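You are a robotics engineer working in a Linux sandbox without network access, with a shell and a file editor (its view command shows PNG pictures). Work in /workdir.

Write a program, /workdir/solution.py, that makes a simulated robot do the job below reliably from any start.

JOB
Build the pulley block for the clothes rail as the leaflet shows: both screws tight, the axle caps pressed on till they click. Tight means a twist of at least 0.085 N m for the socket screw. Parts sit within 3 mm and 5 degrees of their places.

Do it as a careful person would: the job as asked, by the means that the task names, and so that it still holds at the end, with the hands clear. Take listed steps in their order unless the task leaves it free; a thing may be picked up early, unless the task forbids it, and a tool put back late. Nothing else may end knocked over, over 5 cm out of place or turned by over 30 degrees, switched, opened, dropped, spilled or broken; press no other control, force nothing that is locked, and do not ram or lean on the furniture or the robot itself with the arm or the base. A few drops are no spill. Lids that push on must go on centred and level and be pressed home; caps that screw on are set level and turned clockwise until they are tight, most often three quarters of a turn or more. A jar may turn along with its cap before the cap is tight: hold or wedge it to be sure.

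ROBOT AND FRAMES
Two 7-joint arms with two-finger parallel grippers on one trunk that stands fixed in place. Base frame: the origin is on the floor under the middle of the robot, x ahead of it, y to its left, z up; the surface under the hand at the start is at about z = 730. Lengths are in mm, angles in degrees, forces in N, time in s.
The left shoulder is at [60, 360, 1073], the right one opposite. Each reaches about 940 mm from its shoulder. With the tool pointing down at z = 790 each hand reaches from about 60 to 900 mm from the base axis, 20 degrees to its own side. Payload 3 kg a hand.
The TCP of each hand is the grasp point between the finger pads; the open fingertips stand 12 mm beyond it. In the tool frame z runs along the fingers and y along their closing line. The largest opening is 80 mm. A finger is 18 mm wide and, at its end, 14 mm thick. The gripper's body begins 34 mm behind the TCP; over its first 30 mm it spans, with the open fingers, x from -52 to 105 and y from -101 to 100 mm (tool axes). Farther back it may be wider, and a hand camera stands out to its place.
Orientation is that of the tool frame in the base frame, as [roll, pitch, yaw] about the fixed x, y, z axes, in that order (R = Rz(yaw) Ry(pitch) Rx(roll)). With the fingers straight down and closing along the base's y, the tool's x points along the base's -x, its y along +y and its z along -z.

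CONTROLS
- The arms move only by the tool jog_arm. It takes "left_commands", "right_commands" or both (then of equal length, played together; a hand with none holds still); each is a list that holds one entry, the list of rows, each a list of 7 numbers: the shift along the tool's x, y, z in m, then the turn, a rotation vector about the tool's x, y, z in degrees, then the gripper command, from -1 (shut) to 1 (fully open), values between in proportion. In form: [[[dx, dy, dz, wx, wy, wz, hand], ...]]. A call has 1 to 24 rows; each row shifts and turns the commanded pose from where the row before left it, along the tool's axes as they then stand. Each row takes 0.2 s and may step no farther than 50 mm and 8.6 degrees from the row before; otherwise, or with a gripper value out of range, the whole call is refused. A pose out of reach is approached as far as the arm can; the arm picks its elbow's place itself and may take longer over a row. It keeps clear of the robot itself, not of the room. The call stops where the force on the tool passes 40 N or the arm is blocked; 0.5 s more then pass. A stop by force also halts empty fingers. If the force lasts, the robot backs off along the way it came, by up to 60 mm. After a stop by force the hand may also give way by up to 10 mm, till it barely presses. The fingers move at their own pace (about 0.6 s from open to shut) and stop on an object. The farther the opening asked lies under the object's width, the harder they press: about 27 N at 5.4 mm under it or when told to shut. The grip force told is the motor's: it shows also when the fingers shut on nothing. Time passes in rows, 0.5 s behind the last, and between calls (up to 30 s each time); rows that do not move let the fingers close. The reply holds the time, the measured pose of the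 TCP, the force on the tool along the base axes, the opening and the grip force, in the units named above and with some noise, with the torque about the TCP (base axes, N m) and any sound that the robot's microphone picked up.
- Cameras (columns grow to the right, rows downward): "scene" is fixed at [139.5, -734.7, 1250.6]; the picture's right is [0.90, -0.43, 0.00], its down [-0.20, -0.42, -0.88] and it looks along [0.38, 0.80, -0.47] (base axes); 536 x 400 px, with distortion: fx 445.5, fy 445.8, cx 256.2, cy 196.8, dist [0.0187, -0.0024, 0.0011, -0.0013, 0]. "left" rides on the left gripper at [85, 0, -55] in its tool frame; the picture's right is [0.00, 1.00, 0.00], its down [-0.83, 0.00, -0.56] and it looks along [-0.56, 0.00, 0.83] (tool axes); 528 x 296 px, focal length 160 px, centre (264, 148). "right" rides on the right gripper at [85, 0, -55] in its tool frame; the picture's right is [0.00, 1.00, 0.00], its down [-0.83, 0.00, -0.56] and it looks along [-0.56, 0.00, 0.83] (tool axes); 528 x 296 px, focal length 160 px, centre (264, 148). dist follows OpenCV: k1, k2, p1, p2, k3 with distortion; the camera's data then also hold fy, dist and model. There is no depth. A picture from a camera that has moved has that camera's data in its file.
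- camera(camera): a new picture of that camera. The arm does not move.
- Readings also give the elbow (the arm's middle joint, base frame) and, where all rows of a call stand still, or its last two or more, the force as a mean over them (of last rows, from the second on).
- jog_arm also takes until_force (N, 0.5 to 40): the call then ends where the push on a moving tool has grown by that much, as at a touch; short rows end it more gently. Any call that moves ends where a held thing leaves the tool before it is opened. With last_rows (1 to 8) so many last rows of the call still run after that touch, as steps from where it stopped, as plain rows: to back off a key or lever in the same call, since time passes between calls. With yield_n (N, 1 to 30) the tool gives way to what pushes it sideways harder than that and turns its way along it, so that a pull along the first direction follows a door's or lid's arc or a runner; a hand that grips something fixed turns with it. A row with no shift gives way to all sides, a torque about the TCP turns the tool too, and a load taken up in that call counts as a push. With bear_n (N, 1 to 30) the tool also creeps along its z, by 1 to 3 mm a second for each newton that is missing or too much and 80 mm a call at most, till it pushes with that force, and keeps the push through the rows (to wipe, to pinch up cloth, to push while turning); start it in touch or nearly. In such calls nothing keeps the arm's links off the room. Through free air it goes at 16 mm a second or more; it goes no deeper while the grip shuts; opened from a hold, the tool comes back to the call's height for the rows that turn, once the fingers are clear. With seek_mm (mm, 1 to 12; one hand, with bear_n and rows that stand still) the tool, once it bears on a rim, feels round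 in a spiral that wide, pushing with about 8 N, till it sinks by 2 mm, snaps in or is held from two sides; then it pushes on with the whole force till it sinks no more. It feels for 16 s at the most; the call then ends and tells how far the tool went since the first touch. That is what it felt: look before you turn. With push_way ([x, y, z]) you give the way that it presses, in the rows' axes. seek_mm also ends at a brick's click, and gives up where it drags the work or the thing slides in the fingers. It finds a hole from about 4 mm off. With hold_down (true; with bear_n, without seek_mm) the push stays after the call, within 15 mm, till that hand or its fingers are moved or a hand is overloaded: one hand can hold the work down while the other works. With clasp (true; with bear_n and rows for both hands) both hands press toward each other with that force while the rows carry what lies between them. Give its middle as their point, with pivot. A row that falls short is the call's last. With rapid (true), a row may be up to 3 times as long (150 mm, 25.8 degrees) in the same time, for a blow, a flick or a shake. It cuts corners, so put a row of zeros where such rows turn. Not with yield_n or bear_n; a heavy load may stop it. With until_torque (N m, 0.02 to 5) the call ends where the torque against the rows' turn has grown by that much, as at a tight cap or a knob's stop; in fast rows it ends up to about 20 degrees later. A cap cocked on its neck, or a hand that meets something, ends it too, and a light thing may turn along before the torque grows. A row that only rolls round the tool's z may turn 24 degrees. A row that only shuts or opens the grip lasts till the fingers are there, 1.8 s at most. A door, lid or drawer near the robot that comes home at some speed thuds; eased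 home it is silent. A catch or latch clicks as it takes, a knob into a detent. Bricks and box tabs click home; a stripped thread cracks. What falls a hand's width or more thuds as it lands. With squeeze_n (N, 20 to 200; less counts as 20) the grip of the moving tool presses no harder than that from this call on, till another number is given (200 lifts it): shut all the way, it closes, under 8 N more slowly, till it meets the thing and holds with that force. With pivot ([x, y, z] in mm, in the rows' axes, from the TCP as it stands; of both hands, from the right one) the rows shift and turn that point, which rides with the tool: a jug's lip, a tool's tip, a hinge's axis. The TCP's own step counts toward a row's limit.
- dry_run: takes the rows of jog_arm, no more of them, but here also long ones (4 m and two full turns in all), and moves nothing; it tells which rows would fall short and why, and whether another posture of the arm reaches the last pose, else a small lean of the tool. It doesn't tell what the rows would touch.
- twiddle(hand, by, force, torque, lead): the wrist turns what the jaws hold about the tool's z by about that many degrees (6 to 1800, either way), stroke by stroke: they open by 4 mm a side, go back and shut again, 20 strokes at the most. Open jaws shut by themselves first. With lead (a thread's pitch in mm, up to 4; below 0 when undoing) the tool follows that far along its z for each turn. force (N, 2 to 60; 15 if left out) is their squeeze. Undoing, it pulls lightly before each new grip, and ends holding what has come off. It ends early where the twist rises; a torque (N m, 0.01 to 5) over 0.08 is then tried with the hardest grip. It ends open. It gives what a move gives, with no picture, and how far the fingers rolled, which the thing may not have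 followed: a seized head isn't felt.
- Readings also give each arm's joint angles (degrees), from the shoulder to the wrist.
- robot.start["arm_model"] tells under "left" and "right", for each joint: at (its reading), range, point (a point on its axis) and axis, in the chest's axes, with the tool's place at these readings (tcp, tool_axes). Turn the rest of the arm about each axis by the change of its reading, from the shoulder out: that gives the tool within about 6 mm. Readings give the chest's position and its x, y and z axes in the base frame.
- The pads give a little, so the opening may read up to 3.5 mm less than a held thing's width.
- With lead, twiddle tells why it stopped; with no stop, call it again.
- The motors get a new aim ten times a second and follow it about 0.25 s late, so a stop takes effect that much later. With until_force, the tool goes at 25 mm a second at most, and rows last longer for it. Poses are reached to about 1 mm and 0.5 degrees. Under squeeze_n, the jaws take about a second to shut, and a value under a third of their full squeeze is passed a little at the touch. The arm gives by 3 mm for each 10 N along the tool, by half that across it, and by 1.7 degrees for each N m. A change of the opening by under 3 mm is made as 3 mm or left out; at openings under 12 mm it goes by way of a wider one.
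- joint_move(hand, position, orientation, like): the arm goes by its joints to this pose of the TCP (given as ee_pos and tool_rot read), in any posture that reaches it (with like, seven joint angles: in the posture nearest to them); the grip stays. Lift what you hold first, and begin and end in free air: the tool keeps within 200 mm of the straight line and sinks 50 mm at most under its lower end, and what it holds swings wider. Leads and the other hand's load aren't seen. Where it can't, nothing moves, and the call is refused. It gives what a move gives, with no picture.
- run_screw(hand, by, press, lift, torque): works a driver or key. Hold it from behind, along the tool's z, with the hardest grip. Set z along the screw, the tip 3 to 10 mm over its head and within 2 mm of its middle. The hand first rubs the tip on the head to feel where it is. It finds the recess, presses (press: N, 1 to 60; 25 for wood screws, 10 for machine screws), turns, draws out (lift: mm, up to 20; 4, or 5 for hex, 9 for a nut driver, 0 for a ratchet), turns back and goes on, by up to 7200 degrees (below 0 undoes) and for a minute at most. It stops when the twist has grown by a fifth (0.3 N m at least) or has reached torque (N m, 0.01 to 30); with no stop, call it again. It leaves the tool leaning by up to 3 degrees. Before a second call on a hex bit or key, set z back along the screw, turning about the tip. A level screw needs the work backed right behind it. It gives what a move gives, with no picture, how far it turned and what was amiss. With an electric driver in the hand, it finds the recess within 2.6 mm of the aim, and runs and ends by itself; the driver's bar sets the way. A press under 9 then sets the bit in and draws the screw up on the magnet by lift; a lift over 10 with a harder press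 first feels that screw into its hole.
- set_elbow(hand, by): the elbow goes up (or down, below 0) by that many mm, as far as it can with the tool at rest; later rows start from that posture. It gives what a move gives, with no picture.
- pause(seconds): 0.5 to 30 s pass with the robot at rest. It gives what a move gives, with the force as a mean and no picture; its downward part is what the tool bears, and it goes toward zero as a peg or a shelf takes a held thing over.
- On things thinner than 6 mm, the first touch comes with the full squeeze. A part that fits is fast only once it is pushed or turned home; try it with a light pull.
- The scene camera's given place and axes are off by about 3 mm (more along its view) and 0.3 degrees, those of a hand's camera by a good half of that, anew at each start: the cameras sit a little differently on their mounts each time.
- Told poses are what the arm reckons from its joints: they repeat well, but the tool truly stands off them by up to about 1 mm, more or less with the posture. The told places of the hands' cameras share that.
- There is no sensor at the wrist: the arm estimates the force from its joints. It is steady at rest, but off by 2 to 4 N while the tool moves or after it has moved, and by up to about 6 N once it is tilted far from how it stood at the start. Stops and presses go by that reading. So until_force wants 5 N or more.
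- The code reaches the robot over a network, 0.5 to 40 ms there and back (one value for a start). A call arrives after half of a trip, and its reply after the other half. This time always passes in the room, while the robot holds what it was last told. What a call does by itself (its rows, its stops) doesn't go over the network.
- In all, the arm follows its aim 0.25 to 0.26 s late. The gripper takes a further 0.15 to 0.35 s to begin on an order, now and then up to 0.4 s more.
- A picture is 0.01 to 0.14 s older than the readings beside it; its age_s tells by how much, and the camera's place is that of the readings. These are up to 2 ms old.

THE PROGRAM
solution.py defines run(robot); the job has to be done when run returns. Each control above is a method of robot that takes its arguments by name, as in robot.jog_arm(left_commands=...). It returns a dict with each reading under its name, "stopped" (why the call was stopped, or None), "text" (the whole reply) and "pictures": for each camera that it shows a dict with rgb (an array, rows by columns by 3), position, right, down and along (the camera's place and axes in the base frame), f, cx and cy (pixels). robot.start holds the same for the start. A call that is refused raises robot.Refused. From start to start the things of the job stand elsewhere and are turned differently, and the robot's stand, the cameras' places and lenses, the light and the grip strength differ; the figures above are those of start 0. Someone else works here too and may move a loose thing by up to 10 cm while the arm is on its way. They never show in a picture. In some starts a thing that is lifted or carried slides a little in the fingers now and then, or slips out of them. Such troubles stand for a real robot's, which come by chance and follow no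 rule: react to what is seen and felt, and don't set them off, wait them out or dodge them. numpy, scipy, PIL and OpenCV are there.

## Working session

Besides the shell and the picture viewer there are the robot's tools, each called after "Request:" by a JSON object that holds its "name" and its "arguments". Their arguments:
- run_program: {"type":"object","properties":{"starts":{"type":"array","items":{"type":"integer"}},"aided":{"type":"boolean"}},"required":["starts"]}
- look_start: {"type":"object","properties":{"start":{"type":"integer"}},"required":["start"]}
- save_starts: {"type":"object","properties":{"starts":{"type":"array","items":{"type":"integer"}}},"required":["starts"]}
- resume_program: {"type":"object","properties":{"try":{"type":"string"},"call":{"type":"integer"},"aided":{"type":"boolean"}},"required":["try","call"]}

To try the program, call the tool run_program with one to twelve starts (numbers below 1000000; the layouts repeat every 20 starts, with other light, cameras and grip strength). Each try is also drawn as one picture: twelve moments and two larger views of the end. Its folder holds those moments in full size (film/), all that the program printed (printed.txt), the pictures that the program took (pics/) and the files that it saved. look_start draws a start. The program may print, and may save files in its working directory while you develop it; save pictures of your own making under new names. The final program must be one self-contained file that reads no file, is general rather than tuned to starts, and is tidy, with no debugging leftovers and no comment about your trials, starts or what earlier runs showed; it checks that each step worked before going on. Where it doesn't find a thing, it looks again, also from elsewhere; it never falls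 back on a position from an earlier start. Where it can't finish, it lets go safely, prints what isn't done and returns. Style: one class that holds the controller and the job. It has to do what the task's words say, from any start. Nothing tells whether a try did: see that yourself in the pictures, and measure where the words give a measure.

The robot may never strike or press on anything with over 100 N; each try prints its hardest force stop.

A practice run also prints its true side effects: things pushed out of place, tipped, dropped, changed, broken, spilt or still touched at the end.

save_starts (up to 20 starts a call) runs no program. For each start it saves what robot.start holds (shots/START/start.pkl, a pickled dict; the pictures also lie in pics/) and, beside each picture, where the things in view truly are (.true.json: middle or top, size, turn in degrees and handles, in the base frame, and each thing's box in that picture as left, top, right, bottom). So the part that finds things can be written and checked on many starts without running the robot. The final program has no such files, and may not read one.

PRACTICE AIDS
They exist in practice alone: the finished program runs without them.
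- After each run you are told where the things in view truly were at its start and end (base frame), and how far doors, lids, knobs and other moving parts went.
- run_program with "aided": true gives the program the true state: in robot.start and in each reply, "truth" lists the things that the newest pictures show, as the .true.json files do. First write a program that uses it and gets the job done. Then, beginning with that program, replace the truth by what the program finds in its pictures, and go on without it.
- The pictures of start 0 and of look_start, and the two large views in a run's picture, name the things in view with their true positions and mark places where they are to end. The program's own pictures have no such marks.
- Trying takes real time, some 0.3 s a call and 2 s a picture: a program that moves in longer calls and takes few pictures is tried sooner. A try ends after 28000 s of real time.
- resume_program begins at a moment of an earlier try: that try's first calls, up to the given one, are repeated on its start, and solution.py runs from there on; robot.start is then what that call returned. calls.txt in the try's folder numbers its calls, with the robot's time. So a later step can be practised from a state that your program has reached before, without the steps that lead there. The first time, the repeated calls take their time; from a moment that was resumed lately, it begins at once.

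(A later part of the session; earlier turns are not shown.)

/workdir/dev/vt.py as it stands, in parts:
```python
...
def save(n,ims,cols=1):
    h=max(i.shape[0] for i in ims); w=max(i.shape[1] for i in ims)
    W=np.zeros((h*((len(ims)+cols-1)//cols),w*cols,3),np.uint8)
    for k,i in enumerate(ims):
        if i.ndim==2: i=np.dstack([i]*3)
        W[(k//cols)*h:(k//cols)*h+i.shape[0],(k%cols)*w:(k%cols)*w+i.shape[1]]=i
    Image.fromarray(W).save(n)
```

```bash
cd /workdir && cat layouts.txt | head -400; cat shots/0/pics/*scene.true.json | head -100
```

```text
--- 0 [487.0, 246.2, 980.1] [-180.0, 0.0, 180.0] [563.3, -173.2, 1080.0] [-180.0, 0.0, -180.0] [0.1, 0.0, 1072.9] [ 139.5 -734.7 1250.6] (400, 536, 3) 445.5 160.1 160.1 (296, 528, 3)
    axle [395.0, 165.0, 769.0] [10.0, 10.0, 46.0] -90.0 0
    axle [450.0, 165.0, 769.0] [10.0, 10.0, 46.0] -90.0 0
    axle cap [306.0, -115.0, 748.0] [19.0, 19.0, 13.0] -177.0 0
    axle cap [483.0, -209.0, 748.0] [19.0, 19.0, 13.0] 33.0 0
    flanged bush [277.0, 128.0, 751.0] [24.0, 24.0, 18.0] 54.0 0
    flanged bush [376.0, -12.0, 751.0] [24.0, 24.0, 18.0] 100.0 0
    hanging eye [471.0, 339.0, 741.0] [63.0, 30.0, 22.0] -49.0 0
    hex screwdriver [540.0, -255.0, 815.0] [28.0, 28.0, 138.0] -90.0 0
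    large sheave [606.0, 285.0, 749.0] [50.0, 50.0, 15.0] -171.0 0
    lower cheek [475.0, 1.0, 748.0] [178.0, 52.0, 12.0] -90.0 0
    pulley board [445.0, 0.0, 760.0] [580.0, 370.0, 60.0] -90.0 0
    small sheave [585.0, 192.0, 749.0] [40.0, 40.0, 15.0] 137.0 0
    socket screw [445.0, -165.0, 769.0] [10.0, 10.0, 46.0] -90.0 0
    socket screw [495.0, -165.0, 769.0] [10.0, 10.0, 46.0] -90.0 0
    spacer [364.0, -314.0, 741.0] [20.0, 20.0, 22.0] 142.0 0
    upper cheek [573.0, 1.0, 758.0] [178.0, 52.0, 12.0] -90.0 0
--- 1 [551.8, 233.1, 1073.1] [-180.0, 0.0, -179.9] [512.8, -217.3, 991.6] [-180.0, -0.1, 180.0] [-0.1, -0.0, 1073.2] [  195.4 -1156.5  1198. ] (400, 536, 3) 550.1 160.1 160.1 (296, 528, 3)
    axle [395.0, 165.0, 769.0] [10.0, 10.0, 46.0] -90.0 0
    axle [450.0, 165.0, 769.0] [10.0, 10.0, 46.0] -90.0 0
    axle cap [381.0, -210.0, 748.0] [19.0, 19.0, 13.0] 69.0 0
    axle cap [461.0, -346.0, 736.0] [19.0, 19.0, 13.0] -120.0 0
    flanged bush [376.0, 312.0, 739.0] [24.0, 24.0, 18.0] 107.0 0
    flanged bush [302.0, 29.0, 751.0] [24.0, 24.0, 18.0] -95.0 0
    hanging eye [303.0, 122.0, 753.0] [63.0, 30.0, 22.0] -144.0 0
    hex screwdriver [540.0, -255.0, 815.0] [28.0, 28.0, 138.0] -90.0 0
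    large sheave [607.0, 289.0, 749.0] [50.0, 50.0, 15.0] -106.0 0
    lower cheek [475.0, 1.0, 748.0] [178.0, 52.0, 12.0] -90.0 0
    pulley board [445.0, 0.0, 760.0] [580.0, 370.0, 60.0] -90.0 0
    small sheave [524.0, 324.0, 737.0] [40.0, 40.0, 15.0] -62.0 0
    socket screw [445.0, -165.0, 769.0] [10.0, 10.0, 46.0] -90.0 0
    socket screw [495.0, -165.0, 769.0] [10.0, 10.0, 46.0] -90.0 0
    spacer [305.0, -99.0, 753.0] [20.0, 20.0, 22.0] 123.0 0
    upper cheek [573.0, 1.0, 758.0] [178.0, 52.0, 12.0] -90.0 0
--- 2 [516.3, 90.0, 985.8] [180.0, 0.0, -179.9] [533.0, -258.8, 1023.7] [-180.0, 0.0, -180.0] [-0.1, -0.0, 1072.9] [ 105.3 -888.1 1172.6] (400, 536, 3) 511.8 160.1 160.1 (296, 528, 3)
    axle [395.0, 115.0, 769.0] [10.0, 10.0, 46.0] -90.0 0
    axle [450.0, 115.0, 769.0] [10.0, 10.0, 46.0] -90.0 0
    axle cap [379.0, -403.0, 736.0] [19.0, 19.0, 13.0] 23.0 0
    axle cap [444.0, -391.0, 736.0] [19.0, 19.0, 13.0] -114.0 0
    flanged bush [274.0, 46.0, 751.0] [24.0, 24.0, 18.0] -74.0 0
    flanged bush [417.0, 182.0, 751.0] [24.0, 24.0, 18.0] 142.0 0
    hanging eye [298.0, -100.0, 753.0] [63.0, 30.0, 22.0] 65.0 0
    hex screwdriver [540.0, -305.0, 815.0] [28.0, 28.0, 138.0] -90.0 0
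    large sheave [568.0, 109.0, 749.0] [50.0, 50.0, 15.0] 171.0 0
    lower cheek [475.0, -49.0, 748.0] [178.0, 52.0, 12.0] -90.0 0
    pulley board [445.0, -50.0, 760.0] [580.0, 370.0, 60.0] -90.0 0
    small sheave [610.0, 182.0, 749.0] [40.0, 40.0, 15.0] 125.0 0
    socket screw [445.0, -215.0, 769.0] [10.0, 10.0, 46.0] -90.0 0
    socket screw [495.0, -215.0, 769.0] [10.0, 10.0, 46.0] -90.0 0
    spacer [307.0, -291.0, 753.0] [20.0, 20.0, 22.0] 124.0 0
    upper cheek [573.0, -49.0, 758.0] [178.0, 52.0, 12.0] -90.0 0
--- 3 [476.6, 303.8, 1052.7] [180.0, 0.0, 179.9] [508.7, -131.7, 981.4] [180.0, 0.0, -180.0] [0.2, 0.0, 1073.0] [ 291.9 -723.  1146.4] (400, 536, 3) 475.2 160.1 160.1 (296, 528, 3)
    axle [395.0, 215.0, 769.0] [10.0, 10.0, 46.0] -90.0 0
    axle [450.0, 215.0, 769.0] [10.0, 10.0, 46.0] -90.0 0
    axle cap [491.0, -159.0, 748.0] [19.0, 19.0, 13.0] -12.0 0
    axle cap [308.0, -237.0, 748.0] [19.0, 19.0, 13.0] -119.0 0
    flanged bush [452.0, 392.0, 739.0] [24.0, 24.0, 18.0] -77.0 0
    flanged bush [296.0, 228.0, 751.0] [24.0, 24.0, 18.0] 62.0 0
    hanging eye [318.0, -23.0, 753.0] [63.0, 30.0, 22.0] -77.0 0
    hex screwdriver [540.0, -205.0, 815.0] [28.0, 28.0, 138.0] -90.0 0
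    large sheave [512.0, 306.0, 749.0] [50.0, 50.0, 15.0] -34.0 0
    lower cheek [475.0, 51.0, 748.0] [178.0, 52.0, 12.0] -90.0 0
    pulley board [445.0, 50.0, 760.0] [580.0, 370.0, 60.0] -90.0 0
    small sheave [593.0, 310.0, 749.0] [40.0, 40.0, 15.0] -176.0 0
    socket screw [445.0, -115.0, 769.0] [10.0, 10.0, 46.0] -90.0 0
    socket screw [495.0, -115.0, 769.0] [10.0, 10.0, 46.0] -90.0 0
    spacer [352.0, -117.0, 753.0] [20.0, 20.0, 22.0] 75.0 0
    upper cheek [573.0, 51.0, 758.0] [178.0, 52.0, 12.0] -90.0 0
--- 4 [479.5, 74.9, 1042.1] [-180.0, 0.0, -179.9] [591.4, -368.9, 1064.2] [-180.0, 0.0, -180.0] [-0.0, 0.1, 1072.8] [  64.6 -825.2 1049.4] (400, 536, 3) 550.1 160.1 160.1 (296, 528, 3)
    axle [495.0, 65.0, 769.0] [10.0, 10.0, 46.0] -90.0 0
    axle [550.0, 65.0, 769.0] [10.0, 10.0, 46.0] -90.0 0
    axle cap [426.0, -318.0, 748.0] [19.0, 19.0, 13.0] -143.0 0
    axle cap [431.0, -236.0, 748.0] [19.0, 19.0, 13.0] 12.0 0
    flanged bush [424.0, 128.0, 751.0] [24.0, 24.0, 18.0] 23.0 0
    flanged bush [372.0, -65.0, 751.0] [24.0, 24.0, 18.0] 38.0 0
    hanging eye [452.0, -93.0, 753.0] [63.0, 30.0, 22.0] 34.0 0
    hex screwdriver [640.0, -355.0, 815.0] [28.0, 28.0, 138.0] -90.0 0
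    large sheave [598.0, 224.0, 737.0] [50.0, 50.0, 15.0] -99.0 0
    lower cheek [575.0, -99.0, 748.0] [178.0, 52.0, 12.0] -90.0 0
    pulley board [545.0, -100.0, 760.0] [580.0, 370.0, 60.0] -90.0 0
    small sheave [660.0, 33.0, 749.0] [40.0, 40.0, 15.0] -130.0 0
    socket screw [545.0, -265.0, 769.0] [10.0, 10.0, 46.0] -90.0 0
    socket screw [595.0, -265.0, 769.0] [10.0, 10.0, 46.0] -90.0 0
    spacer [539.0, 213.0, 740.0] [20.0, 20.0, 22.0] 0.0 90
    upper cheek [673.0, -99.0, 758.0] [178.0, 52.0, 12.0] -90.0 0
--- 5 [497.4, 309.5, 1065.9] [180.0, -0.1, 180.0] [637.3, -171.3, 1011.7] [180.0, 0.0, 180.0] [0.0, 0.1, 1073.0] [ 149.3  820.  1123.6] (400, 536, 3) 519.8 160.1 160.1 (296, 528, 3)
    axle [545.0, 215.0, 769.0] [10.0, 10.0, 46.0] -90.0 0
    axle [600.0, 215.0, 769.0] [10.0, 10.0, 46.0] -90.0 0
    axle cap [489.0, -233.0, 748.0] [19.0, 19.0, 13.0] -86.0 0
    axle cap [433.0, -18.0, 748.0] [19.0, 19.0, 13.0] 48.0 0
    flanged bush [441.0, 158.0, 751.0] [24.0, 24.0, 18.0] -95.0 0
    flanged bush [501.0, 369.0, 739.0] [24.0, 24.0, 18.0] 2.0 0
    hanging eye [607.0, -208.0, 753.0] [63.0, 30.0, 22.0] 155.0 0
    hex screwdriver [690.0, -205.0, 815.0] [28.0, 28.0, 138.0] -90.0 0
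    large sheave [697.0, 346.0, 747.0] [50.0, 50.0, 15.0] 101.0 26
    lower cheek [625.0, 51.0, 748.0] [178.0, 52.0, 12.0] -90.0 0
    pulley board [595.0, 50.0, 760.0] [580.0, 370.0, 60.0] -90.0 0
    small sheave [738.0, 181.0, 749.0] [40.0, 40.0, 15.0] -108.0 0
    socket screw [595.0, -115.0, 769.0] [10.0, 10.0, 46.0] -90.0 0
    socket screw [645.0, -115.0, 769.0] [10.0, 10.0, 46.0] -90.0 0
    spacer [453.0, 286.0, 753.0] [20.0, 20.0, 22.0] 47.0 0
    upper cheek [723.0, 51.0, 758.0] [178.0, 52.0, 12.0] -90.0 0
--- 6 [586.6, 260.8, 1037.1] [-180.0, 0.0, -180.0] [661.9, -183.2, 1077.9] [-180.0, 0.0, -180.0] [-0.0, -0.1, 1072.9] [ 302.5 -741.1 1200.4] (400, 536, 3) 483.2 160.1 160.1 (296, 528, 3)
    axle [445.0, 165.0, 769.0] [10.0, 10.0, 46.0] -90.0 0
    axle [500.0, 165.0, 769.0] [10.0, 10.0, 46.0] -90.0 0
    axle cap [400.0, -217.0, 748.0] [19.0, 19.0, 13.0] 50.0 0
    axle cap [352.0, -65.0, 748.0] [19.0, 19.0, 13.0] -16.0 0
    flanged bush [451.0, 84.0, 751.0] [24.0, 24.0, 18.0] -167.0 0
    flanged bush [462.0, 263.0, 751.0] [24.0, 24.0, 18.0] -100.0 0
    hanging eye [372.0, 62.0, 753.0] [63.0, 30.0, 22.0] 139.0 0
    hex screwdriver [590.0, -255.0, 815.0] [28.0, 28.0, 138.0] -90.0 0
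    large sheave [576.0, 271.0, 749.0] [50.0, 50.0, 15.0] 47.0 0
    lower cheek [525.0, 1.0, 748.0] [178.0, 52.0, 12.0] -90.0 0
    pulley leaflet [818.0, -15.0, 863.0] [420.0, 193.0, 265.0] -94.0 0
    small sheave [666.0, 297.0, 747.0] [40.0, 40.0, 15.0] 106.0 31
    socket screw [495.0, -165.0, 769.0] [10.0, 10.0, 46.0] -90.0 0
    socket screw [545.0, -165.0, 769.0] [10.0, 10.0, 46.0] -90.0 0
    spacer [332.0, -218.0, 753.0] [20.0, 20.0, 22.0] 157.0 0
    upper cheek [623.0, 1.0, 758.0] [178.0, 52.0, 12.0] -90.0 0
--- 7 [598.0, 227.3, 1063.2] [-180.0, 0.0, 180.0] [570.3, -200.7, 1037.3] [-180.0, 0.0, -180.0] [0.2, 0.2, 1073.0] [ 292.5  818.  1180.8] (400, 536, 3) 507.7 160.1 160.1 (296, 528, 3)
    axle [445.0, 115.0, 769.0] [10.0, 10.0, 46.0] -90.0 0
    axle [500.0, 115.0, 769.0] [10.0, 10.0, 46.0] -90.0 0
    axle cap [458.0, -120.0, 748.0] [19.0, 19.0, 13.0] -139.0 0
    axle cap [410.0, -155.0, 748.0] [19.0, 19.0, 13.0] 44.0 0
    flanged bush [358.0, 173.0, 751.0] [24.0, 24.0, 18.0] 95.0 0
    flanged bush [349.0, 93.0, 751.0] [24.0, 24.0, 18.0] 91.0 0
    hanging eye [387.0, 274.0, 741.0] [63.0, 30.0, 22.0] 53.0 0
    hex screwdriver [590.0, -305.0, 815.0] [28.0, 28.0, 138.0] -90.0 0
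    large sheave [587.0, 283.0, 737.0] [50.0, 50.0, 15.0] 52.0 0
    lower cheek [525.0, -49.0, 748.0] [178.0, 52.0, 12.0] -90.0 0
    pulley leaflet [828.0, -156.0, 863.0] [420.0, 193.0, 265.0] -95.0 0
    small sheave [552.0, 115.0, 749.0] [40.0, 40.0, 15.0] 18.0 0
    socket screw [495.0, -215.0, 769.0] [10.0, 10.0, 46.0] -90.0 0
    socket screw [545.0, -215.0, 769.0] [10.0, 10.0, 46.0] -90.0 0
    spacer [537.0, -282.0, 753.0] [20.0, 20.0, 22.0] -38.0 0
    upper cheek [623.0, -49.0, 758.0] [178.0, 52.0, 12.0] -90.0 0
--- 8 [607.6, 294.9, 1084.1] [180.0, -0.1, -179.9] [595.8, -219.8, 984.2] [-180.0, 0.0, -180.0] [0.0, 0.1, 1072.9] [ 265.8  804.9 1252.2] (400, 536, 3) 497.7 160.1 160.1 (296, 528, 3)
    axle [445.0, 165.0, 769.0] [10.0, 10.0, 46.0] -90.0 0
    axle [500.0, 165.0, 769.0] [10.0, 10.0, 46.0] -90.0 0
    axle cap [343.0, -91.0, 748.0] [19.0, 19.0, 13.0] -169.0 0
    axle cap [462.0, -97.0, 748.0] [19.0, 19.0, 13.0] -3.0 0
    flanged bush [504.0, 330.0, 739.0] [24.0, 24.0, 18.0] -61.0 0
    flanged bush [532.0, 287.0, 751.0] [24.0, 24.0, 18.0] 174.0 0
    hanging eye [414.0, -226.0, 753.0] [63.0, 30.0, 22.0] 85.0 0
    hex screwdriver [590.0, -255.0, 815.0] [28.0, 28.0, 138.0] -90.0 0
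    large sheave [561.0, 166.0, 749.0] [50.0, 50.0, 15.0] 93.0 0
    lower cheek [525.0, 1.0, 748.0] [178.0, 52.0, 12.0] -90.0 0
    pulley board [495.0, 0.0, 760.0] [580.0, 370.0, 60.0] -90.0 0
    small sheave [672.0, 279.0, 749.0] [40.0, 40.0, 15.0] 75.0 0
    socket screw [495.0, -165.0, 769.0] [10.0, 10.0, 46.0] -90.0 0
    socket screw [545.0, -165.0, 769.0] [10.0, 10.0, 46.0] -90.0 0
    spacer [364.0, -263.0, 753.0] [20.0, 20.0, 22.0] -33.0 0
    upper cheek [623.0, 1.0, 758.0] [178.0, 52.0, 12.0] -90.0 0
--- 9 [568.9, 166.9, 1055.9] [-180.0, -0.1, 179.9] [461.1, -276.7, 1059.0] [180.0, 0.0, 180.0] [0.1, 0.0, 1072.9] [ 175.9  688.5 1168.1] (400, 536, 3) 512.7 160.1 160.1 (296, 528, 3)
    axle [495.0, 65.0, 769.0] [10.0, 10.0, 46.0] -90.0 0
    axle [550.0, 65.0, 769.0] [10.0, 10.0, 46.0] -90.0 0
    axle cap [451.0, -426.0, 736.0] [19.0, 19.0, 13.0] 18.0 180
    axle cap [380.0, -142.0, 748.0] [19.0, 19.0, 13.0] -10.0 0
    flanged bush [405.0, 24.0, 751.0] [24.0, 24.0, 18.0] -113.0 0
    flanged bush [485.0, 24.0, 751.0] [24.0, 24.0, 18.0] -46.0 0
    hanging eye [484.0, -274.0, 753.0] [63.0, 30.0, 22.0] 38.0 0
    hex screwdriver [640.0, -355.0, 815.0] [28.0, 28.0, 138.0] -90.0 0
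    large sheave [637.0, 220.0, 737.0] [50.0, 50.0, 15.0] -78.0 0
    lower cheek [575.0, -99.0, 748.0] [178.0, 52.0, 12.0] -90.0 0
    pulley board [545.0, -100.0, 760.0] [580.0, 370.0, 60.0] -90.0 0
    small sheave [667.0, 145.0, 749.0] [40.0, 40.0, 15.0] -3.0 0
    socket screw [545.0, -265.0, 769.0] [10.0, 10.0, 46.0] -90.0 0
    socket screw [595.0, -265.0, 769.0] [10.0, 10.0, 46.0] -90.0 0
    spacer [412.0, -311.0, 753.0] [20.0, 20.0, 22.0] 46.0 0
    upper cheek [673.0, -99.0, 758.0] [178.0, 52.0, 12.0] -90.0 0
--- 10 [556.9, 148.5, 1037.9] [-180.0, 0.0, -180.0] [591.6, -293.0, 1062.0] [180.0, 0.0, -180.0] [0.0, -0.1, 1073.0] [  -3.9 -720.4 1057.8] (400, 536, 3) 550.1 160.1 160.1 (296, 528, 3)
    axle [545.0, 65.0, 769.0] [10.0, 10.0, 46.0] -90.0 0
    axle [600.0, 65.0, 769.0] [10.0, 10.0, 46.0] -90.0 0
    axle cap [556.0, -279.0, 748.0] [19.0, 19.0, 13.0] 111.0 0
    axle cap [618.0, -450.0, 736.0] [19.0, 19.0, 13.0] -1.0 0
    flanged bush [484.0, 70.0, 751.0] [24.0, 24.0, 18.0] 48.0 0
    flanged bush [484.0, 183.0, 751.0] [24.0, 24.0, 18.0] -170.0 0
    hanging eye [575.0, -223.0, 753.0] [63.0, 30.0, 22.0] 14.0 0
    hex screwdriver [690.0, -355.0, 815.0] [28.0, 28.0, 138.0] -90.0 0
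    large sheave [736.0, 140.0, 749.0] [50.0, 50.0, 15.0] 104.0 0
    lower cheek [625.0, -99.0, 748.0] [178.0, 52.0, 12.0] -90.0 0
    pulley board [595.0, -100.0, 760.0] [580.0, 370.0, 60.0] -90.0 0
    small sheave [650.0, 238.0, 737.0] [40.0, 40.0, 15.0] 59.0 0
    socket screw [595.0, -265.0, 769.0] [10.0, 10.0, 46.0] -90.0 0
    socket screw [645.0, -265.0, 769.0] [10.0, 10.0, 46.0] -90.0 0
    spacer [538.0, -105.0, 753.0] [20.0, 20.0, 22.0] 152.0 0
    upper cheek [723.0, -99.0, 758.0] [178.0, 52.0, 12.0] -90.0 0
--- 11 [527.9, 326.6, 1066.1] [-180.0, 0.0, -180.0] [599.9, -170.8, 1072.3] [-180.0, 0.0, -180.0] [-0.0, 0.2, 1073.1] [ 173.1 -672.9 1145.3] (400, 536, 3) 478.6 160.1 160.1 (296, 528, 3)
    axle [495.0, 165.0, 769.0] [10.0, 10.0, 46.0] -90.0 0
    axle [550.0, 165.0, 769.0] [10.0, 10.0, 46.0] -90.0 0
    axle cap [522.0, 45.0, 748.0] [19.0, 19.0, 13.0] 129.0 0
    axle cap [455.0, -137.0, 748.0] [19.0, 19.0, 13.0] -125.0 0
    flanged bush [390.0, 37.0, 751.0] [24.0, 24.0, 18.0] -90.0 0
    flanged bush [402.0, 160.0, 751.0] [24.0, 24.0, 18.0] -24.0 0
    hanging eye [497.0, -45.0, 753.0] [63.0, 30.0, 22.0] -40.0 0
    hex screwdriver [640.0, -255.0, 815.0] [28.0, 28.0, 138.0] -90.0 0
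    large sheave [641.0, 312.0, 744.0] [50.0, 50.0, 15.0] -142.0 16
    lower cheek [575.0, 1.0, 748.0] [178.0, 52.0, 12.0] -90.0 0
    pulley board [545.0, 0.0, 760.0] [580.0, 370.0, 60.0] -90.0 0
    small sheave [686.0, 226.0, 749.0] [40.0, 40.0, 15.0] 158.0 0
    socket screw [545.0, -165.0, 769.0] [10.0, 10.0, 46.0] -90.0 0
    socket screw [595.0, -165.0, 769.0] [10.0, 10.0, 46.0] -90.0 0
    spacer [438.0, -273.0, 753.0] [20.0, 20.0, 22.0] 135.0 0
    upper cheek [673.0, 1.0, 758.0] [178.0, 52.0, 12.0] -90.0 0
--- 12 [525.2, 151.1, 1045.0] [179.9, -0.1, 180.0] [463.1, -252.2, 992.8] [179.9, -0.1, 179.9] [0.1, 0.1, 1073.0] [ -61.1 -790.5 1067.2] (400, 536, 3) 550.1 160.1 160.1 (296, 528, 3)
    axle [445.0, 115.0, 769.0] [10.0, 10.0, 46.0] -90.0 0
    axle [500.0, 115.0, 769.0] [10.0, 10.0, 46.0] -90.0 0
    axle cap [355.0, -312.0, 748.0] [19.0, 19.0, 13.0] 87.0 0
    axle cap [370.0, -233.0, 748.0] [19.0, 19.0, 13.0] 170.0 0
    flanged bush [473.0, 252.0, 744.0] [24.0, 24.0, 18.0] -38.0 36
    flanged bush [368.0, -16.0, 751.0] [24.0, 24.0, 18.0] -177.0 0
    hanging eye [396.0, -173.0, 753.0] [63.0, 30.0, 22.0] 113.0 0
    hex screwdriver [590.0, -305.0, 815.0] [28.0, 28.0, 138.0] -90.0 0
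    large sheave [618.0, 82.0, 749.0] [50.0, 50.0, 15.0] 177.0 0
    lower cheek [525.0, -49.0, 748.0] [178.0, 52.0, 12.0] -90.0 0
    pulley board [495.0, -50.0, 760.0] [580.0, 370.0, 60.0] -90.0 0
    small sheave [607.0, 283.0, 737.0] [40.0, 40.0, 15.0] -176.0 0
    socket screw [495.0, -215.0, 769.0] [10.0, 10.0, 46.0] -90.0 0
    socket screw [545.0, -215.0, 769.0] [10.0, 10.0, 46.0] -90.0 0
    spacer [322.0, -126.0, 753.0] [20.0, 20.0, 22.0] -73.0 0
    upper cheek [623.0, -49.0, 758.0] [178.0, 52.0, 12.0] -90.0 0
--- 13 [458.9, 266.8, 1008.6] [-180.0, 0.0, 180.0] [663.1, -116.3, 1037.6] [180.0, 0.0, 180.0] [0.0, -0.1, 1073.0] [ 112.3 -713.1 1174.2] (400, 536, 3) 492.1 160.1 160.1 (296, 528, 3)
    axle [395.0, 215.0, 769.0] [10.0, 10.0, 46.0] -90.0 0
    axle [450.0, 215.0, 769.0] [10.0, 10.0, 46.0] -90.0 0
    axle cap [457.0, -64.0, 748.0] [19.0, 19.0, 13.0] -85.0 0
    axle cap [491.0, -310.0, 736.0] [19.0, 19.0, 13.0] 163.0 0
    flanged bush [382.0, 153.0, 751.0] [24.0, 24.0, 18.0] 158.0 0
    flanged bush [439.0, 329.0, 751.0] [24.0, 24.0, 18.0] 38.0 0
    hanging eye [330.0, 312.0, 753.0] [63.0, 30.0, 22.0] -20.0 0
    hex screwdriver [540.0, -205.0, 815.0] [28.0, 28.0, 138.0] -90.0 0
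    large sheave [593.0, 336.0, 749.0] [50.0, 50.0, 15.0] 65.0 0
    lower cheek [475.0, 51.0, 748.0] [178.0, 52.0, 12.0] -90.0 0
    pulley leaflet [770.0, 102.0, 863.0] [420.0, 193.0, 265.0] -94.0 0
    small sheave [562.0, 212.0, 749.0] [40.0, 40.0, 15.0] -105.0 0
    socket screw [445.0, -115.0, 769.0] [10.0, 10.0, 46.0] -90.0 0
    socket screw [495.0, -115.0, 769.0] [10.0, 10.0, 46.0] -90.0 0
    spacer [323.0, -146.0, 753.0] [20.0, 20.0, 22.0] 150.0 0
    upper cheek [573.0, 51.0, 758.0] [178.0, 52.0, 12.0] -90.0 0
--- 14 [544.5, 244.4, 1057.6] [-180.0, 0.1, -180.0] [482.7, -250.2, 1051.4] [180.0, 0.0, 180.0] [0.0, -0.1, 1073.1] [ 336.6  786.8 1115.7] (400, 536, 3) 510.9 160.1 160.1 (296, 528, 3)
    axle [395.0, 165.0, 769.0] [10.0, 10.0, 46.0] -90.0 0
    axle [450.0, 165.0, 769.0] [10.0, 10.0, 46.0] -90.0 0
    axle cap [452.0, -338.0, 736.0] [19.0, 19.0, 13.0] -138.0 0
    axle cap [331.0, -204.0, 748.0] [19.0, 19.0, 13.0] -107.0 0
    flanged bush [366.0, 227.0, 751.0] [24.0, 24.0, 18.0] -112.0 0
    flanged bush [420.0, 118.0, 751.0] [24.0, 24.0, 18.0] -33.0 0
    hanging eye [335.0, 23.0, 753.0] [63.0, 30.0, 22.0] -18.0 0
    hex screwdriver [540.0, -255.0, 815.0] [28.0, 28.0, 138.0] -90.0 0
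    large sheave [554.0, 278.0, 749.0] [50.0, 50.0, 15.0] -151.0 0
    lower cheek [475.0, 1.0, 748.0] [178.0, 52.0, 12.0] -90.0 0
    pulley leaflet [768.0, 25.0, 863.0] [420.0, 193.0, 265.0] -95.0 0
    small sheave [524.0, 162.0, 749.0] [40.0, 40.0, 15.0] -175.0 0
    socket screw [445.0, -165.0, 769.0] [10.0, 10.0, 46.0] -90.0 0
    socket screw [495.0, -165.0, 769.0] [10.0, 10.0, 46.0] -90.0 0
    spacer [277.0, -87.0, 753.0] [20.0, 20.0, 22.0] -175.0 0
    upper cheek [573.0, 1.0, 758.0] [178.0, 52.0, 12.0] -90.0 0
--- 15 [613.1, 279.1, 1047.4] [180.0, -0.1, 180.0] [587.0, -259.4, 1016.8] [180.0, 0.1, -179.9] [0.0, -0.1, 1073.0] [ 267.6 -861.1 1132.9] (400, 536, 3) 470.1 160.1 160.1 (296, 528, 3)
    axle [395.0, 115.0, 769.0] [10.0, 10.0, 46.0] -90.0 0
    axle [450.0, 115.0, 769.0] [10.0, 10.0, 46.0] -90.0 0
    axle cap [350.0, -170.0, 748.0] [19.0, 19.0, 13.0] 127.0 0
    axle cap [355.0, -387.0, 736.0] [19.0, 19.0, 13.0] -93.0 0
    flanged bush [356.0, 161.0, 751.0] [24.0, 24.0, 18.0] 21.0 0
    flanged bush [302.0, 128.0, 751.0] [24.0, 24.0, 18.0] 160.0 0
    hanging eye [455.0, 282.0, 741.0] [63.0, 30.0, 22.0] 59.0 0
    hex screwdriver [540.0, -305.0, 815.0] [28.0, 28.0, 138.0] -90.0 0
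    large sheave [603.0, 211.0, 749.0] [50.0, 50.0, 15.0] 167.0 0
    lower cheek [475.0, -49.0, 748.0] [178.0, 52.0, 12.0] -90.0 0
    pulley board [445.0, -50.0, 760.0] [580.0, 370.0, 60.0] -90.0 0
    small sheave [512.0, 136.0, 749.0] [40.0, 40.0, 15.0] -179.0 0
    socket screw [445.0, -215.0, 769.0] [10.0, 10.0, 46.0] -90.0 0
    socket screw [495.0, -215.0, 769.0] [10.0, 10.0, 46.0] -90.0 0
    spacer [397.0, 24.0, 753.0] [20.0, 20.0, 22.0] 46.0 0
    upper cheek [573.0, -49.0, 758.0] [178.0, 52.0, 12.0] -90.0 0
--- 16 [543.3, 173.0, 999.3] [180.0, 0.0, -179.9] [535.9, -287.3, 1002.4] [-180.0, 0.0, -179.9] [0.0, -0.1, 1073.1] [ 167.  -861.3 1065.5] (400, 536, 3) 482.6 160.1 160.1 (296, 528, 3)
    axle [395.0, 115.0, 769.0] [10.0, 10.0, 46.0] -90.0 0
    axle [450.0, 115.0, 769.0] [10.0, 10.0, 46.0] -90.0 0
    axle cap [372.0, -185.0, 748.0] [19.0, 19.0, 13.0] -47.0 0
    axle cap [393.0, -146.0, 748.0] [19.0, 19.0, 13.0] -122.0 0
    flanged bush [294.0, -57.0, 751.0] [24.0, 24.0, 18.0] -65.0 0
    flanged bush [331.0, 106.0, 751.0] [24.0, 24.0, 18.0] -30.0 0
    hanging eye [335.0, 181.0, 753.0] [63.0, 30.0, 22.0] -5.0 0
    hex screwdriver [540.0, -305.0, 815.0] [28.0, 28.0, 138.0] -90.0 0
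    large sheave [580.0, 257.0, 744.0] [50.0, 50.0, 15.0] 126.0 17
    lower cheek [475.0, -49.0, 748.0] [178.0, 52.0, 12.0] -90.0 0
    pulley leaflet [776.0, -161.0, 863.0] [420.0, 193.0, 265.0] -83.0 0
    small sheave [565.0, 179.0, 749.0] [40.0, 40.0, 15.0] -124.0 0
    socket screw [445.0, -215.0, 769.0] [10.0, 10.0, 46.0] -90.0 0
    socket screw [495.0, -215.0, 769.0] [10.0, 10.0, 46.0] -90.0 0
    spacer [435.0, 262.0, 740.0] [20.0, 20.0, 22.0] -3.0 90
    upper cheek [573.0, -49.0, 758.0] [178.0, 52.0, 12.0] -90.0 0
--- 17 [578.5, 185.9, 1070.9] [-180.0, 0.0, -179.9] [560.6, -317.3, 1057.6] [-180.0, 0.0, 179.9] [0.1, -0.1, 1073.1] [ 254.7 1075.6 1387.2] (400, 536, 3) 550.1 160.1 160.1 (296, 528, 3)
    axle [395.0, 115.0, 769.0] [10.0, 10.0, 46.0] -90.0 0
    axle [450.0, 115.0, 769.0] [10.0, 10.0, 46.0] -90.0 0
    axle cap [333.0, -43.0, 748.0] [19.0, 19.0, 13.0] -73.0 0
    axle cap [336.0, -224.0, 748.0] [19.0, 19.0, 13.0] -44.0 0
    flanged bush [338.0, 37.0, 751.0] [24.0, 24.0, 18.0] 24.0 0
    flanged bush [473.0, 263.0, 739.0] [24.0, 24.0, 18.0] -143.0 0
    hanging eye [278.0, -14.0, 753.0] [63.0, 30.0, 22.0] -92.0 0
    hex screwdriver [540.0, -305.0, 815.0] [28.0, 28.0, 138.0] -90.0 0
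    large sheave [578.0, 256.0, 745.0] [50.0, 50.0, 15.0] 159.0 18
    lower cheek [475.0, -49.0, 748.0] [178.0, 52.0, 12.0] -90.0 0
    pulley leaflet [772.0, -135.0, 863.0] [420.0, 193.0, 265.0] -98.0 0
    small sheave [580.0, -212.0, 749.0] [40.0, 40.0, 15.0] 102.0 0
    socket screw [445.0, -215.0, 769.0] [10.0, 10.0, 46.0] -90.0 0
    socket screw [495.0, -215.0, 769.0] [10.0, 10.0, 46.0] -90.0 0
    spacer [425.0, -169.0, 753.0] [20.0, 20.0, 22.0] 39.0 0
    upper cheek [573.0, -49.0, 758.0] [178.0, 52.0, 12.0] -90.0 0
--- 18 [596.5, 340.1, 1067.1] [180.0, 0.0, 179.9] [597.6, -180.0, 1001.5] [-180.0, -0.1, -180.0] [-0.1, -0.0, 1073.0] [ 199.4  815.7 1255.6] (400, 536, 3) 462.7 160.1 160.1 (296, 528, 3)
    axle [495.0, 215.0, 769.0] [10.0, 10.0, 46.0] -90.0 0
    axle [550.0, 215.0, 769.0] [10.0, 10.0, 46.0] -90.0 0
    axle cap [407.0, -19.0, 748.0] [19.0, 19.0, 13.0] 29.0 0
    axle cap [495.0, -148.0, 748.0] [19.0, 19.0, 13.0] 61.0 0
    flanged bush [529.0, 366.0, 739.0] [24.0, 24.0, 18.0] 32.0 0
    flanged bush [449.0, 365.0, 739.0] [24.0, 24.0, 18.0] 1.0 0
    hanging eye [419.0, 109.0, 753.0] [63.0, 30.0, 22.0] 123.0 0
    hex screwdriver [640.0, -205.0, 815.0] [28.0, 28.0, 138.0] -90.0 0
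    large sheave [714.0, 360.0, 744.0] [50.0, 50.0, 15.0] -59.0 16
    lower cheek [575.0, 51.0, 748.0] [178.0, 52.0, 12.0] -90.0 0
    pulley board [545.0, 50.0, 760.0] [580.0, 370.0, 60.0] -90.0 0
    small sheave [691.0, 260.0, 749.0] [40.0, 40.0, 15.0] 72.0 0
    socket screw [545.0, -115.0, 769.0] [10.0, 10.0, 46.0] -90.0 0
    socket screw [595.0, -115.0, 769.0] [10.0, 10.0, 46.0] -90.0 0
    spacer [493.0, -276.0, 741.0] [20.0, 20.0, 22.0] 0.0 0
    upper cheek [673.0, 51.0, 758.0] [178.0, 52.0, 12.0] -90.0 0
--- 19 [524.2, 382.3, 1085.4] [180.0, 0.0, 180.0] [406.9, -54.7, 1079.6] [180.0, 0.0, 180.0] [0.1, -0.2, 1073.0] [ 162.6  843.4 1158.5] (400, 536, 3) 544.6 160.1 160.1 (296, 528, 3)
    axle [395.0, 215.0, 769.0] [10.0, 10.0, 46.0] -90.0 0
    axle [450.0, 215.0, 769.0] [10.0, 10.0, 46.0] -90.0 0
    axle cap [421.0, 67.0, 748.0] [19.0, 19.0, 13.0] 48.0 0
    axle cap [327.0, -188.0, 748.0] [19.0, 19.0, 13.0] -112.0 0
    flanged bush [481.0, 251.0, 751.0] [24.0, 24.0, 18.0] 18.0 0
    flanged bush [294.0, 84.0, 751.0] [24.0, 24.0, 18.0] -95.0 0
    hanging eye [321.0, 152.0, 753.0] [63.0, 30.0, 22.0] 32.0 0
    hex screwdriver [540.0, -205.0, 815.0] [28.0, 28.0, 138.0] -90.0 0
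    large sheave [562.0, 348.0, 747.0] [50.0, 50.0, 15.0] 15.0 24
    lower cheek [475.0, 51.0, 748.0] [178.0, 52.0, 12.0] -90.0 0
    pulley board [445.0, 50.0, 760.0] [580.0, 370.0, 60.0] -90.0 0
    small sheave [561.0, 193.0, 749.0] [40.0, 40.0, 15.0] 144.0 0
    socket screw [445.0, -115.0, 769.0] [10.0, 10.0, 46.0] -90.0 0
    socket screw [495.0, -115.0, 769.0] [10.0, 10.0, 46.0] -90.0 0
    spacer [447.0, 176.0, 753.0] [20.0, 20.0, 22.0] 166.0 0
    upper cheek [573.0, 51.0, 758.0] [178.0, 52.0, 12.0] -90.0 0
{"time_s": 0.0, "things": [{"name": "upper cheek", "centre": [573.0, 1.0, 758.0], "size": [178.0, 52.0, 12.0], "yaw": -90.0, "tilt": 0, "foot_top_z": [752.0, 764.0], "box": [264, 193, 319, 237]}, {"name": "axle", "centre": [395.0, 165.0, 769.0], "size": [10.0, 10.0, 46.0], "yaw": -90.0, "tilt": 0, "foot_top_z": [746.0, 792.0], "box": [186, 184, 191, 198]}, {"name": "flanged bush", "centre": [277.0, 128.0, 751.0], "size": [24.0, 24.0, 18.0], "yaw": 54.0, "tilt": 0, "foot_top_z": [742.0, 759.0], "box": [138, 214, 150, 226]}, {"name": "large sheave", "centre": [606.0, 285.0, 749.0], "size": [50.0, 50.0, 15.0], "yaw": -171.0, "tilt": 0, "foot_top_z": [742.0, 757.0], "box": [240, 160, 259, 173]}, {"name": "axle", "centre": [450.0, 165.0, 769.0], "size": [10.0, 10.0, 46.0], "yaw": -90.0, "tilt": 0, "foot_top_z": [746.0, 792.0], "box": [209, 180, 214, 193]}, {"name": "flanged bush", "centre": [376.0, -12.0, 751.0], "size": [24.0, 24.0, 18.0], "yaw": 100.0, "tilt": 0, "foot_top_z": [742.0, 759.0], "box": [202, 235, 214, 248]}, {"name": "small sheave", "centre": [585.0, 192.0, 749.0], "size": [40.0, 40.0, 15.0], "yaw": 137.0, "tilt": 0, "foot_top_z": [742.0, 757.0], "box": [250, 175, 265, 188]}, {"name": "hanging eye", "centre": [471.0, 339.0, 741.0], "size": [63.0,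 30.0, 22.0], "yaw": -49.0, "tilt": 0, "foot_top_z": [730.0, 752.0], "box": [185, 165, 210, 178]}, {"name": "spacer", "centre": [364.0, -314.0, 741.0], "size": [20.0, 20.0, 22.0], "yaw": 142.0, "tilt": 0, "foot_top_z": [730.0, 752.0], "box": [264, 340, 278, 360]}, {"name": "axle cap", "centre": [306.0, -115.0, 748.0], "size": [19.0, 19.0, 13.0], "yaw": -177.0, "tilt": 0, "foot_top_z": [742.0, 755.0], "box": [185, 275, 196, 286]}, {"name": "socket screw", "centre": [445.0, -165.0, 769.0], "size": [10.0, 10.0, 46.0], "yaw": -90.0, "tilt": 0, "foot_top_z": [746.0, 792.0], "box": [270, 253, 276, 268]}, {"name": "axle cap", "centre": [483.0, -209.0, 748.0], "size": [19.0, 19.0, 13.0], "yaw": 33.0, "tilt": 0, "foot_top_z": [742.0, 755.0], "box": [298, 278, 309, 289]}, {"name": "socket screw", "centre": [495.0, -165.0, 769.0], "size": [10.0, 10.0, 46.0], "yaw": -90.0, "tilt": 0, "foot_top_z": [746.0, 792.0], "box": [295, 247, 300, 261]}, {"name": "hex screwdriver", "centre": [540.0, -255.0, 815.0], "size": [28.0, 28.0, 138.0], "yaw": -90.0, "tilt": 0, "foot_top_z": [746.0, 884.0], "box": [341, 218, 362, 271]}, {"name": "lower cheek", "centre": [475.0, 1.0, 748.0], "size": [178.0, 52.0, 12.0], "yaw": -90.0, "tilt": 0, "foot_top_z": [742.0, 754.0], "box": [225, 205, 278, 253]}, {"name": "pulley board", "centre": [445.0, 0.0, 760.0], "size": [580.0, 370.0, 60.0], "yaw": -90.0, "tilt": 0, "foot_top_z": [730.0, 790.0], "box": [121, 169, 398, 368]}]}
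```

```bash
cd /workdir && cat > dev/ld.py <<'E'
import pickle, numpy as np
def load(run):
    D=pickle.load(open(f'/workdir/runs/{run}/data.pkl','rb'))
    for d in D['data']:
        d['pic']={k:(np.array(v) if isinstance(v,list) else v) for k,v in d['pic'].items()}
    return D
E
python -c "
import sys; sys.path.insert(0,'dev')
from ld import *; import vt
for r in ['011_start24','011_start25','011_start29','011_start32']:
    D=load(r)
    print(r,len(D['data']),[d['tag'] for d in D['data']] if r.endswith('24') else '')
ims=[]
for r in ['011_start24','011_start25','011_start29','011_start32']:
    D=load(r)
    ims+=[d['pic']['rgb'][::-1,::-1] for d in D['data'] if d['tag']=='survey']
vt.save('a.png',ims,4)
print(D['data'][0]['pic'].keys())
"
```

```text
011_start24 31 ['survey', 'survey', 'calib', 'calib', 'calib', 'axle high', 'axle hover', 'flanged bush high', 'flanged bush hover', 'large sheave high', 'large sheave hover', 'flanged bush high', 'flanged bush hover', 'small sheave high', 'small sheave hover', 'hanging eye high', 'hanging eye hover', 'spacer high', 'spacer hover', 'survey', 'survey', 'calib', 'calib', 'calib', 'axle cap high', 'axle cap hover', 'socket screw high', 'socket screw hover', 'axle cap high', 'axle cap hover', 'hex screwdriver hover']
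011_start25 31 
011_start29 31 
011_start32 31 
dict_keys(['position', 'right', 'down', 'along', 'f', 'cx', 'cy', 'age_s', 'rgb'])
```

View /workdir/a.png

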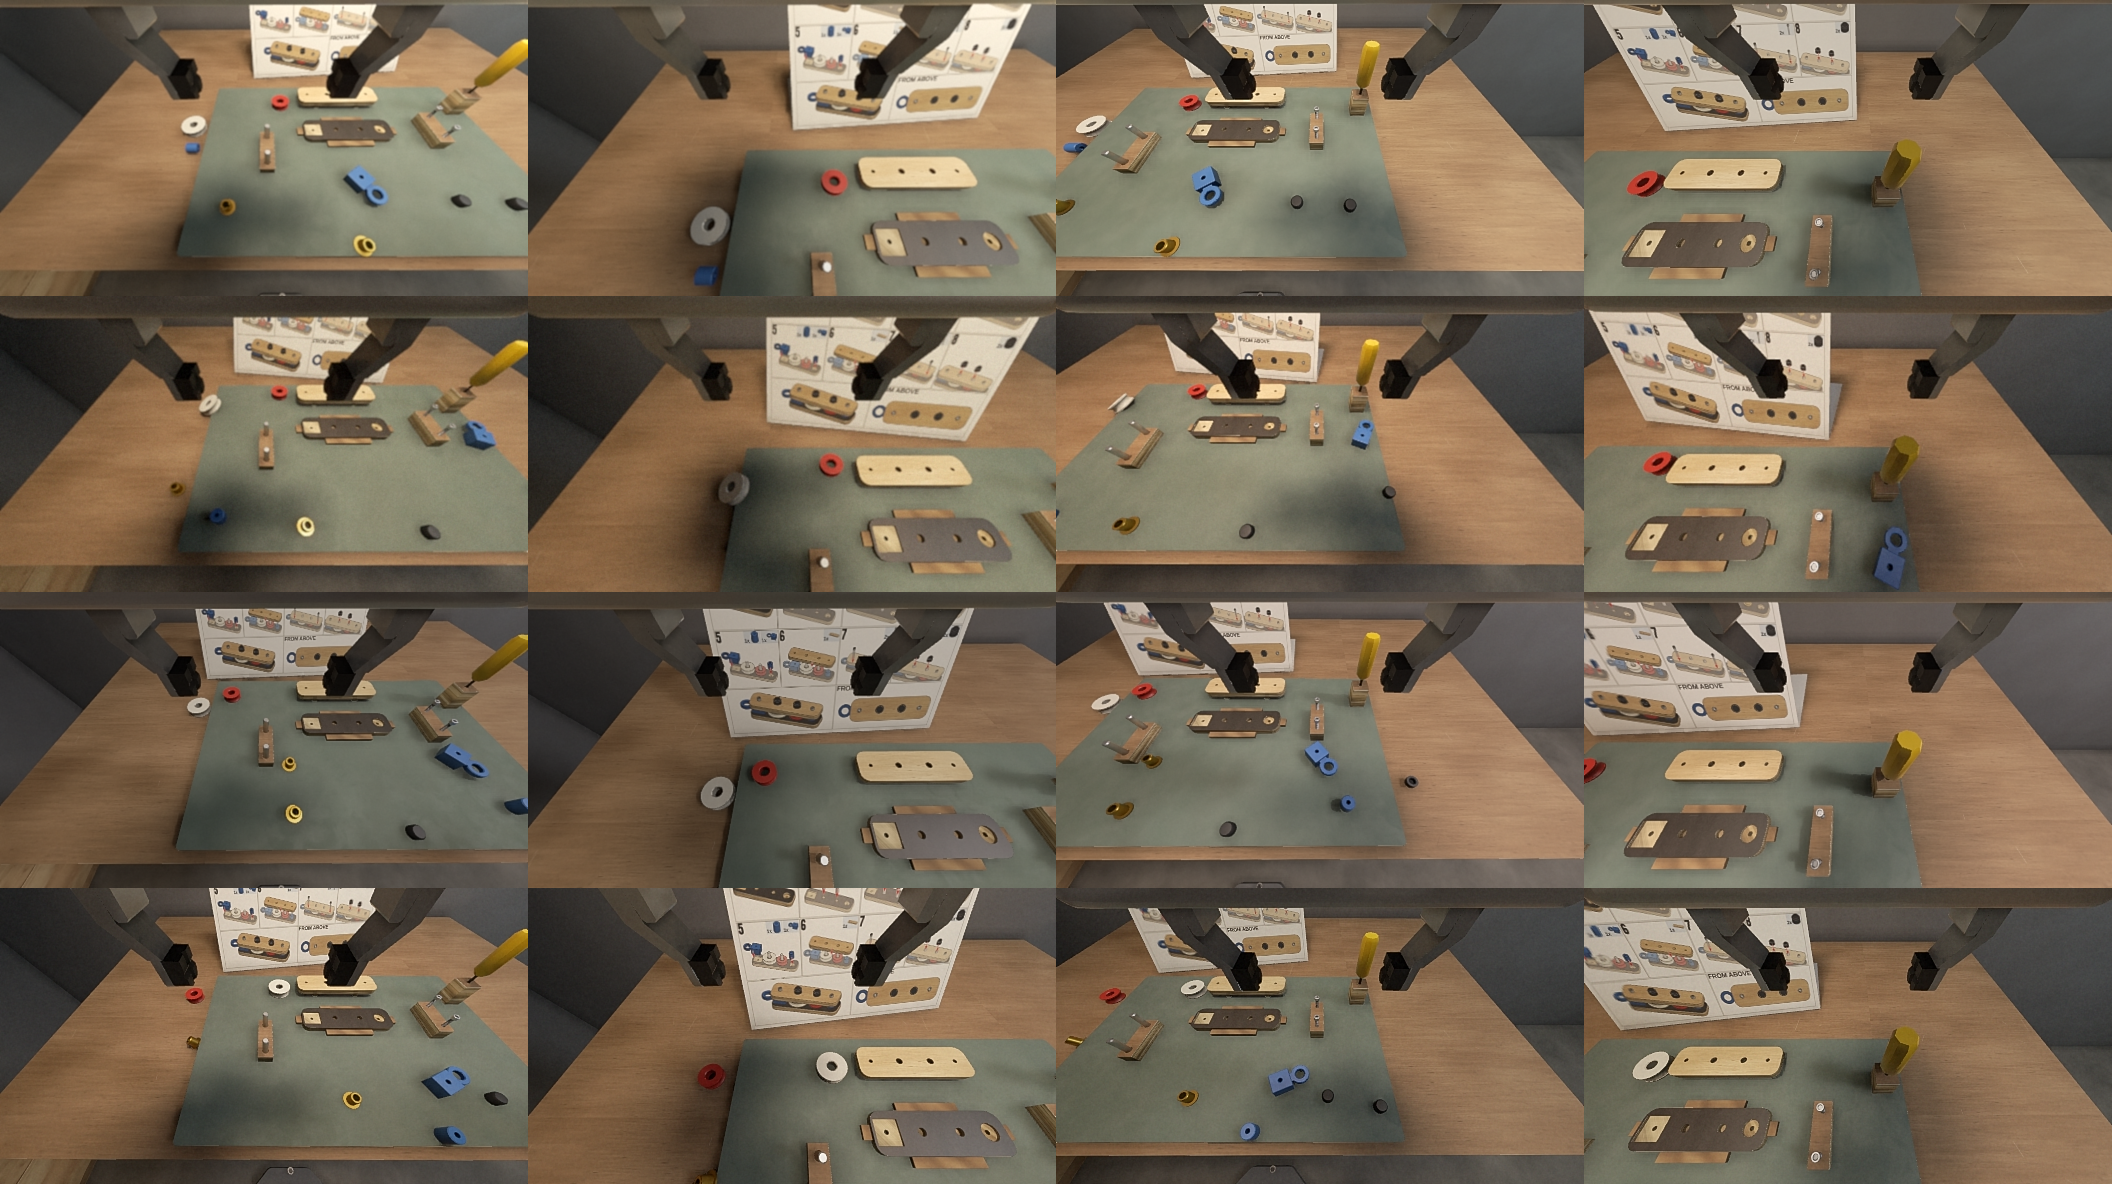

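```bash
cd /workdir && python -c "
import sys; sys.path.insert(0,'dev')
from ld import *; import vt
ims=[]
for r in ['011_start24','011_start29']:
    D=load(r)
    ims+=[d['pic']['rgb'][::-1,::-1] for d in D['data'] if d['tag']=='calib']
vt.save('a.png',ims,3)
ims=[]
for r in ['011_start24','011_start25','011_start29','011_start32']:
    D=load(r)
    for d in D['data']:
        if 'hover' in d['tag'] or 'high' in d['tag']:
            im=d['pic']['rgb'][::-1,::-1]
            import cv2
            ims.append(cv2.resize(im[70:200,199:329],None,fx=1.4,fy=1.4,interpolation=cv2.INTER_CUBIC))
vt.save('b.png',ims,11)
"
```

```text
(no output)
```

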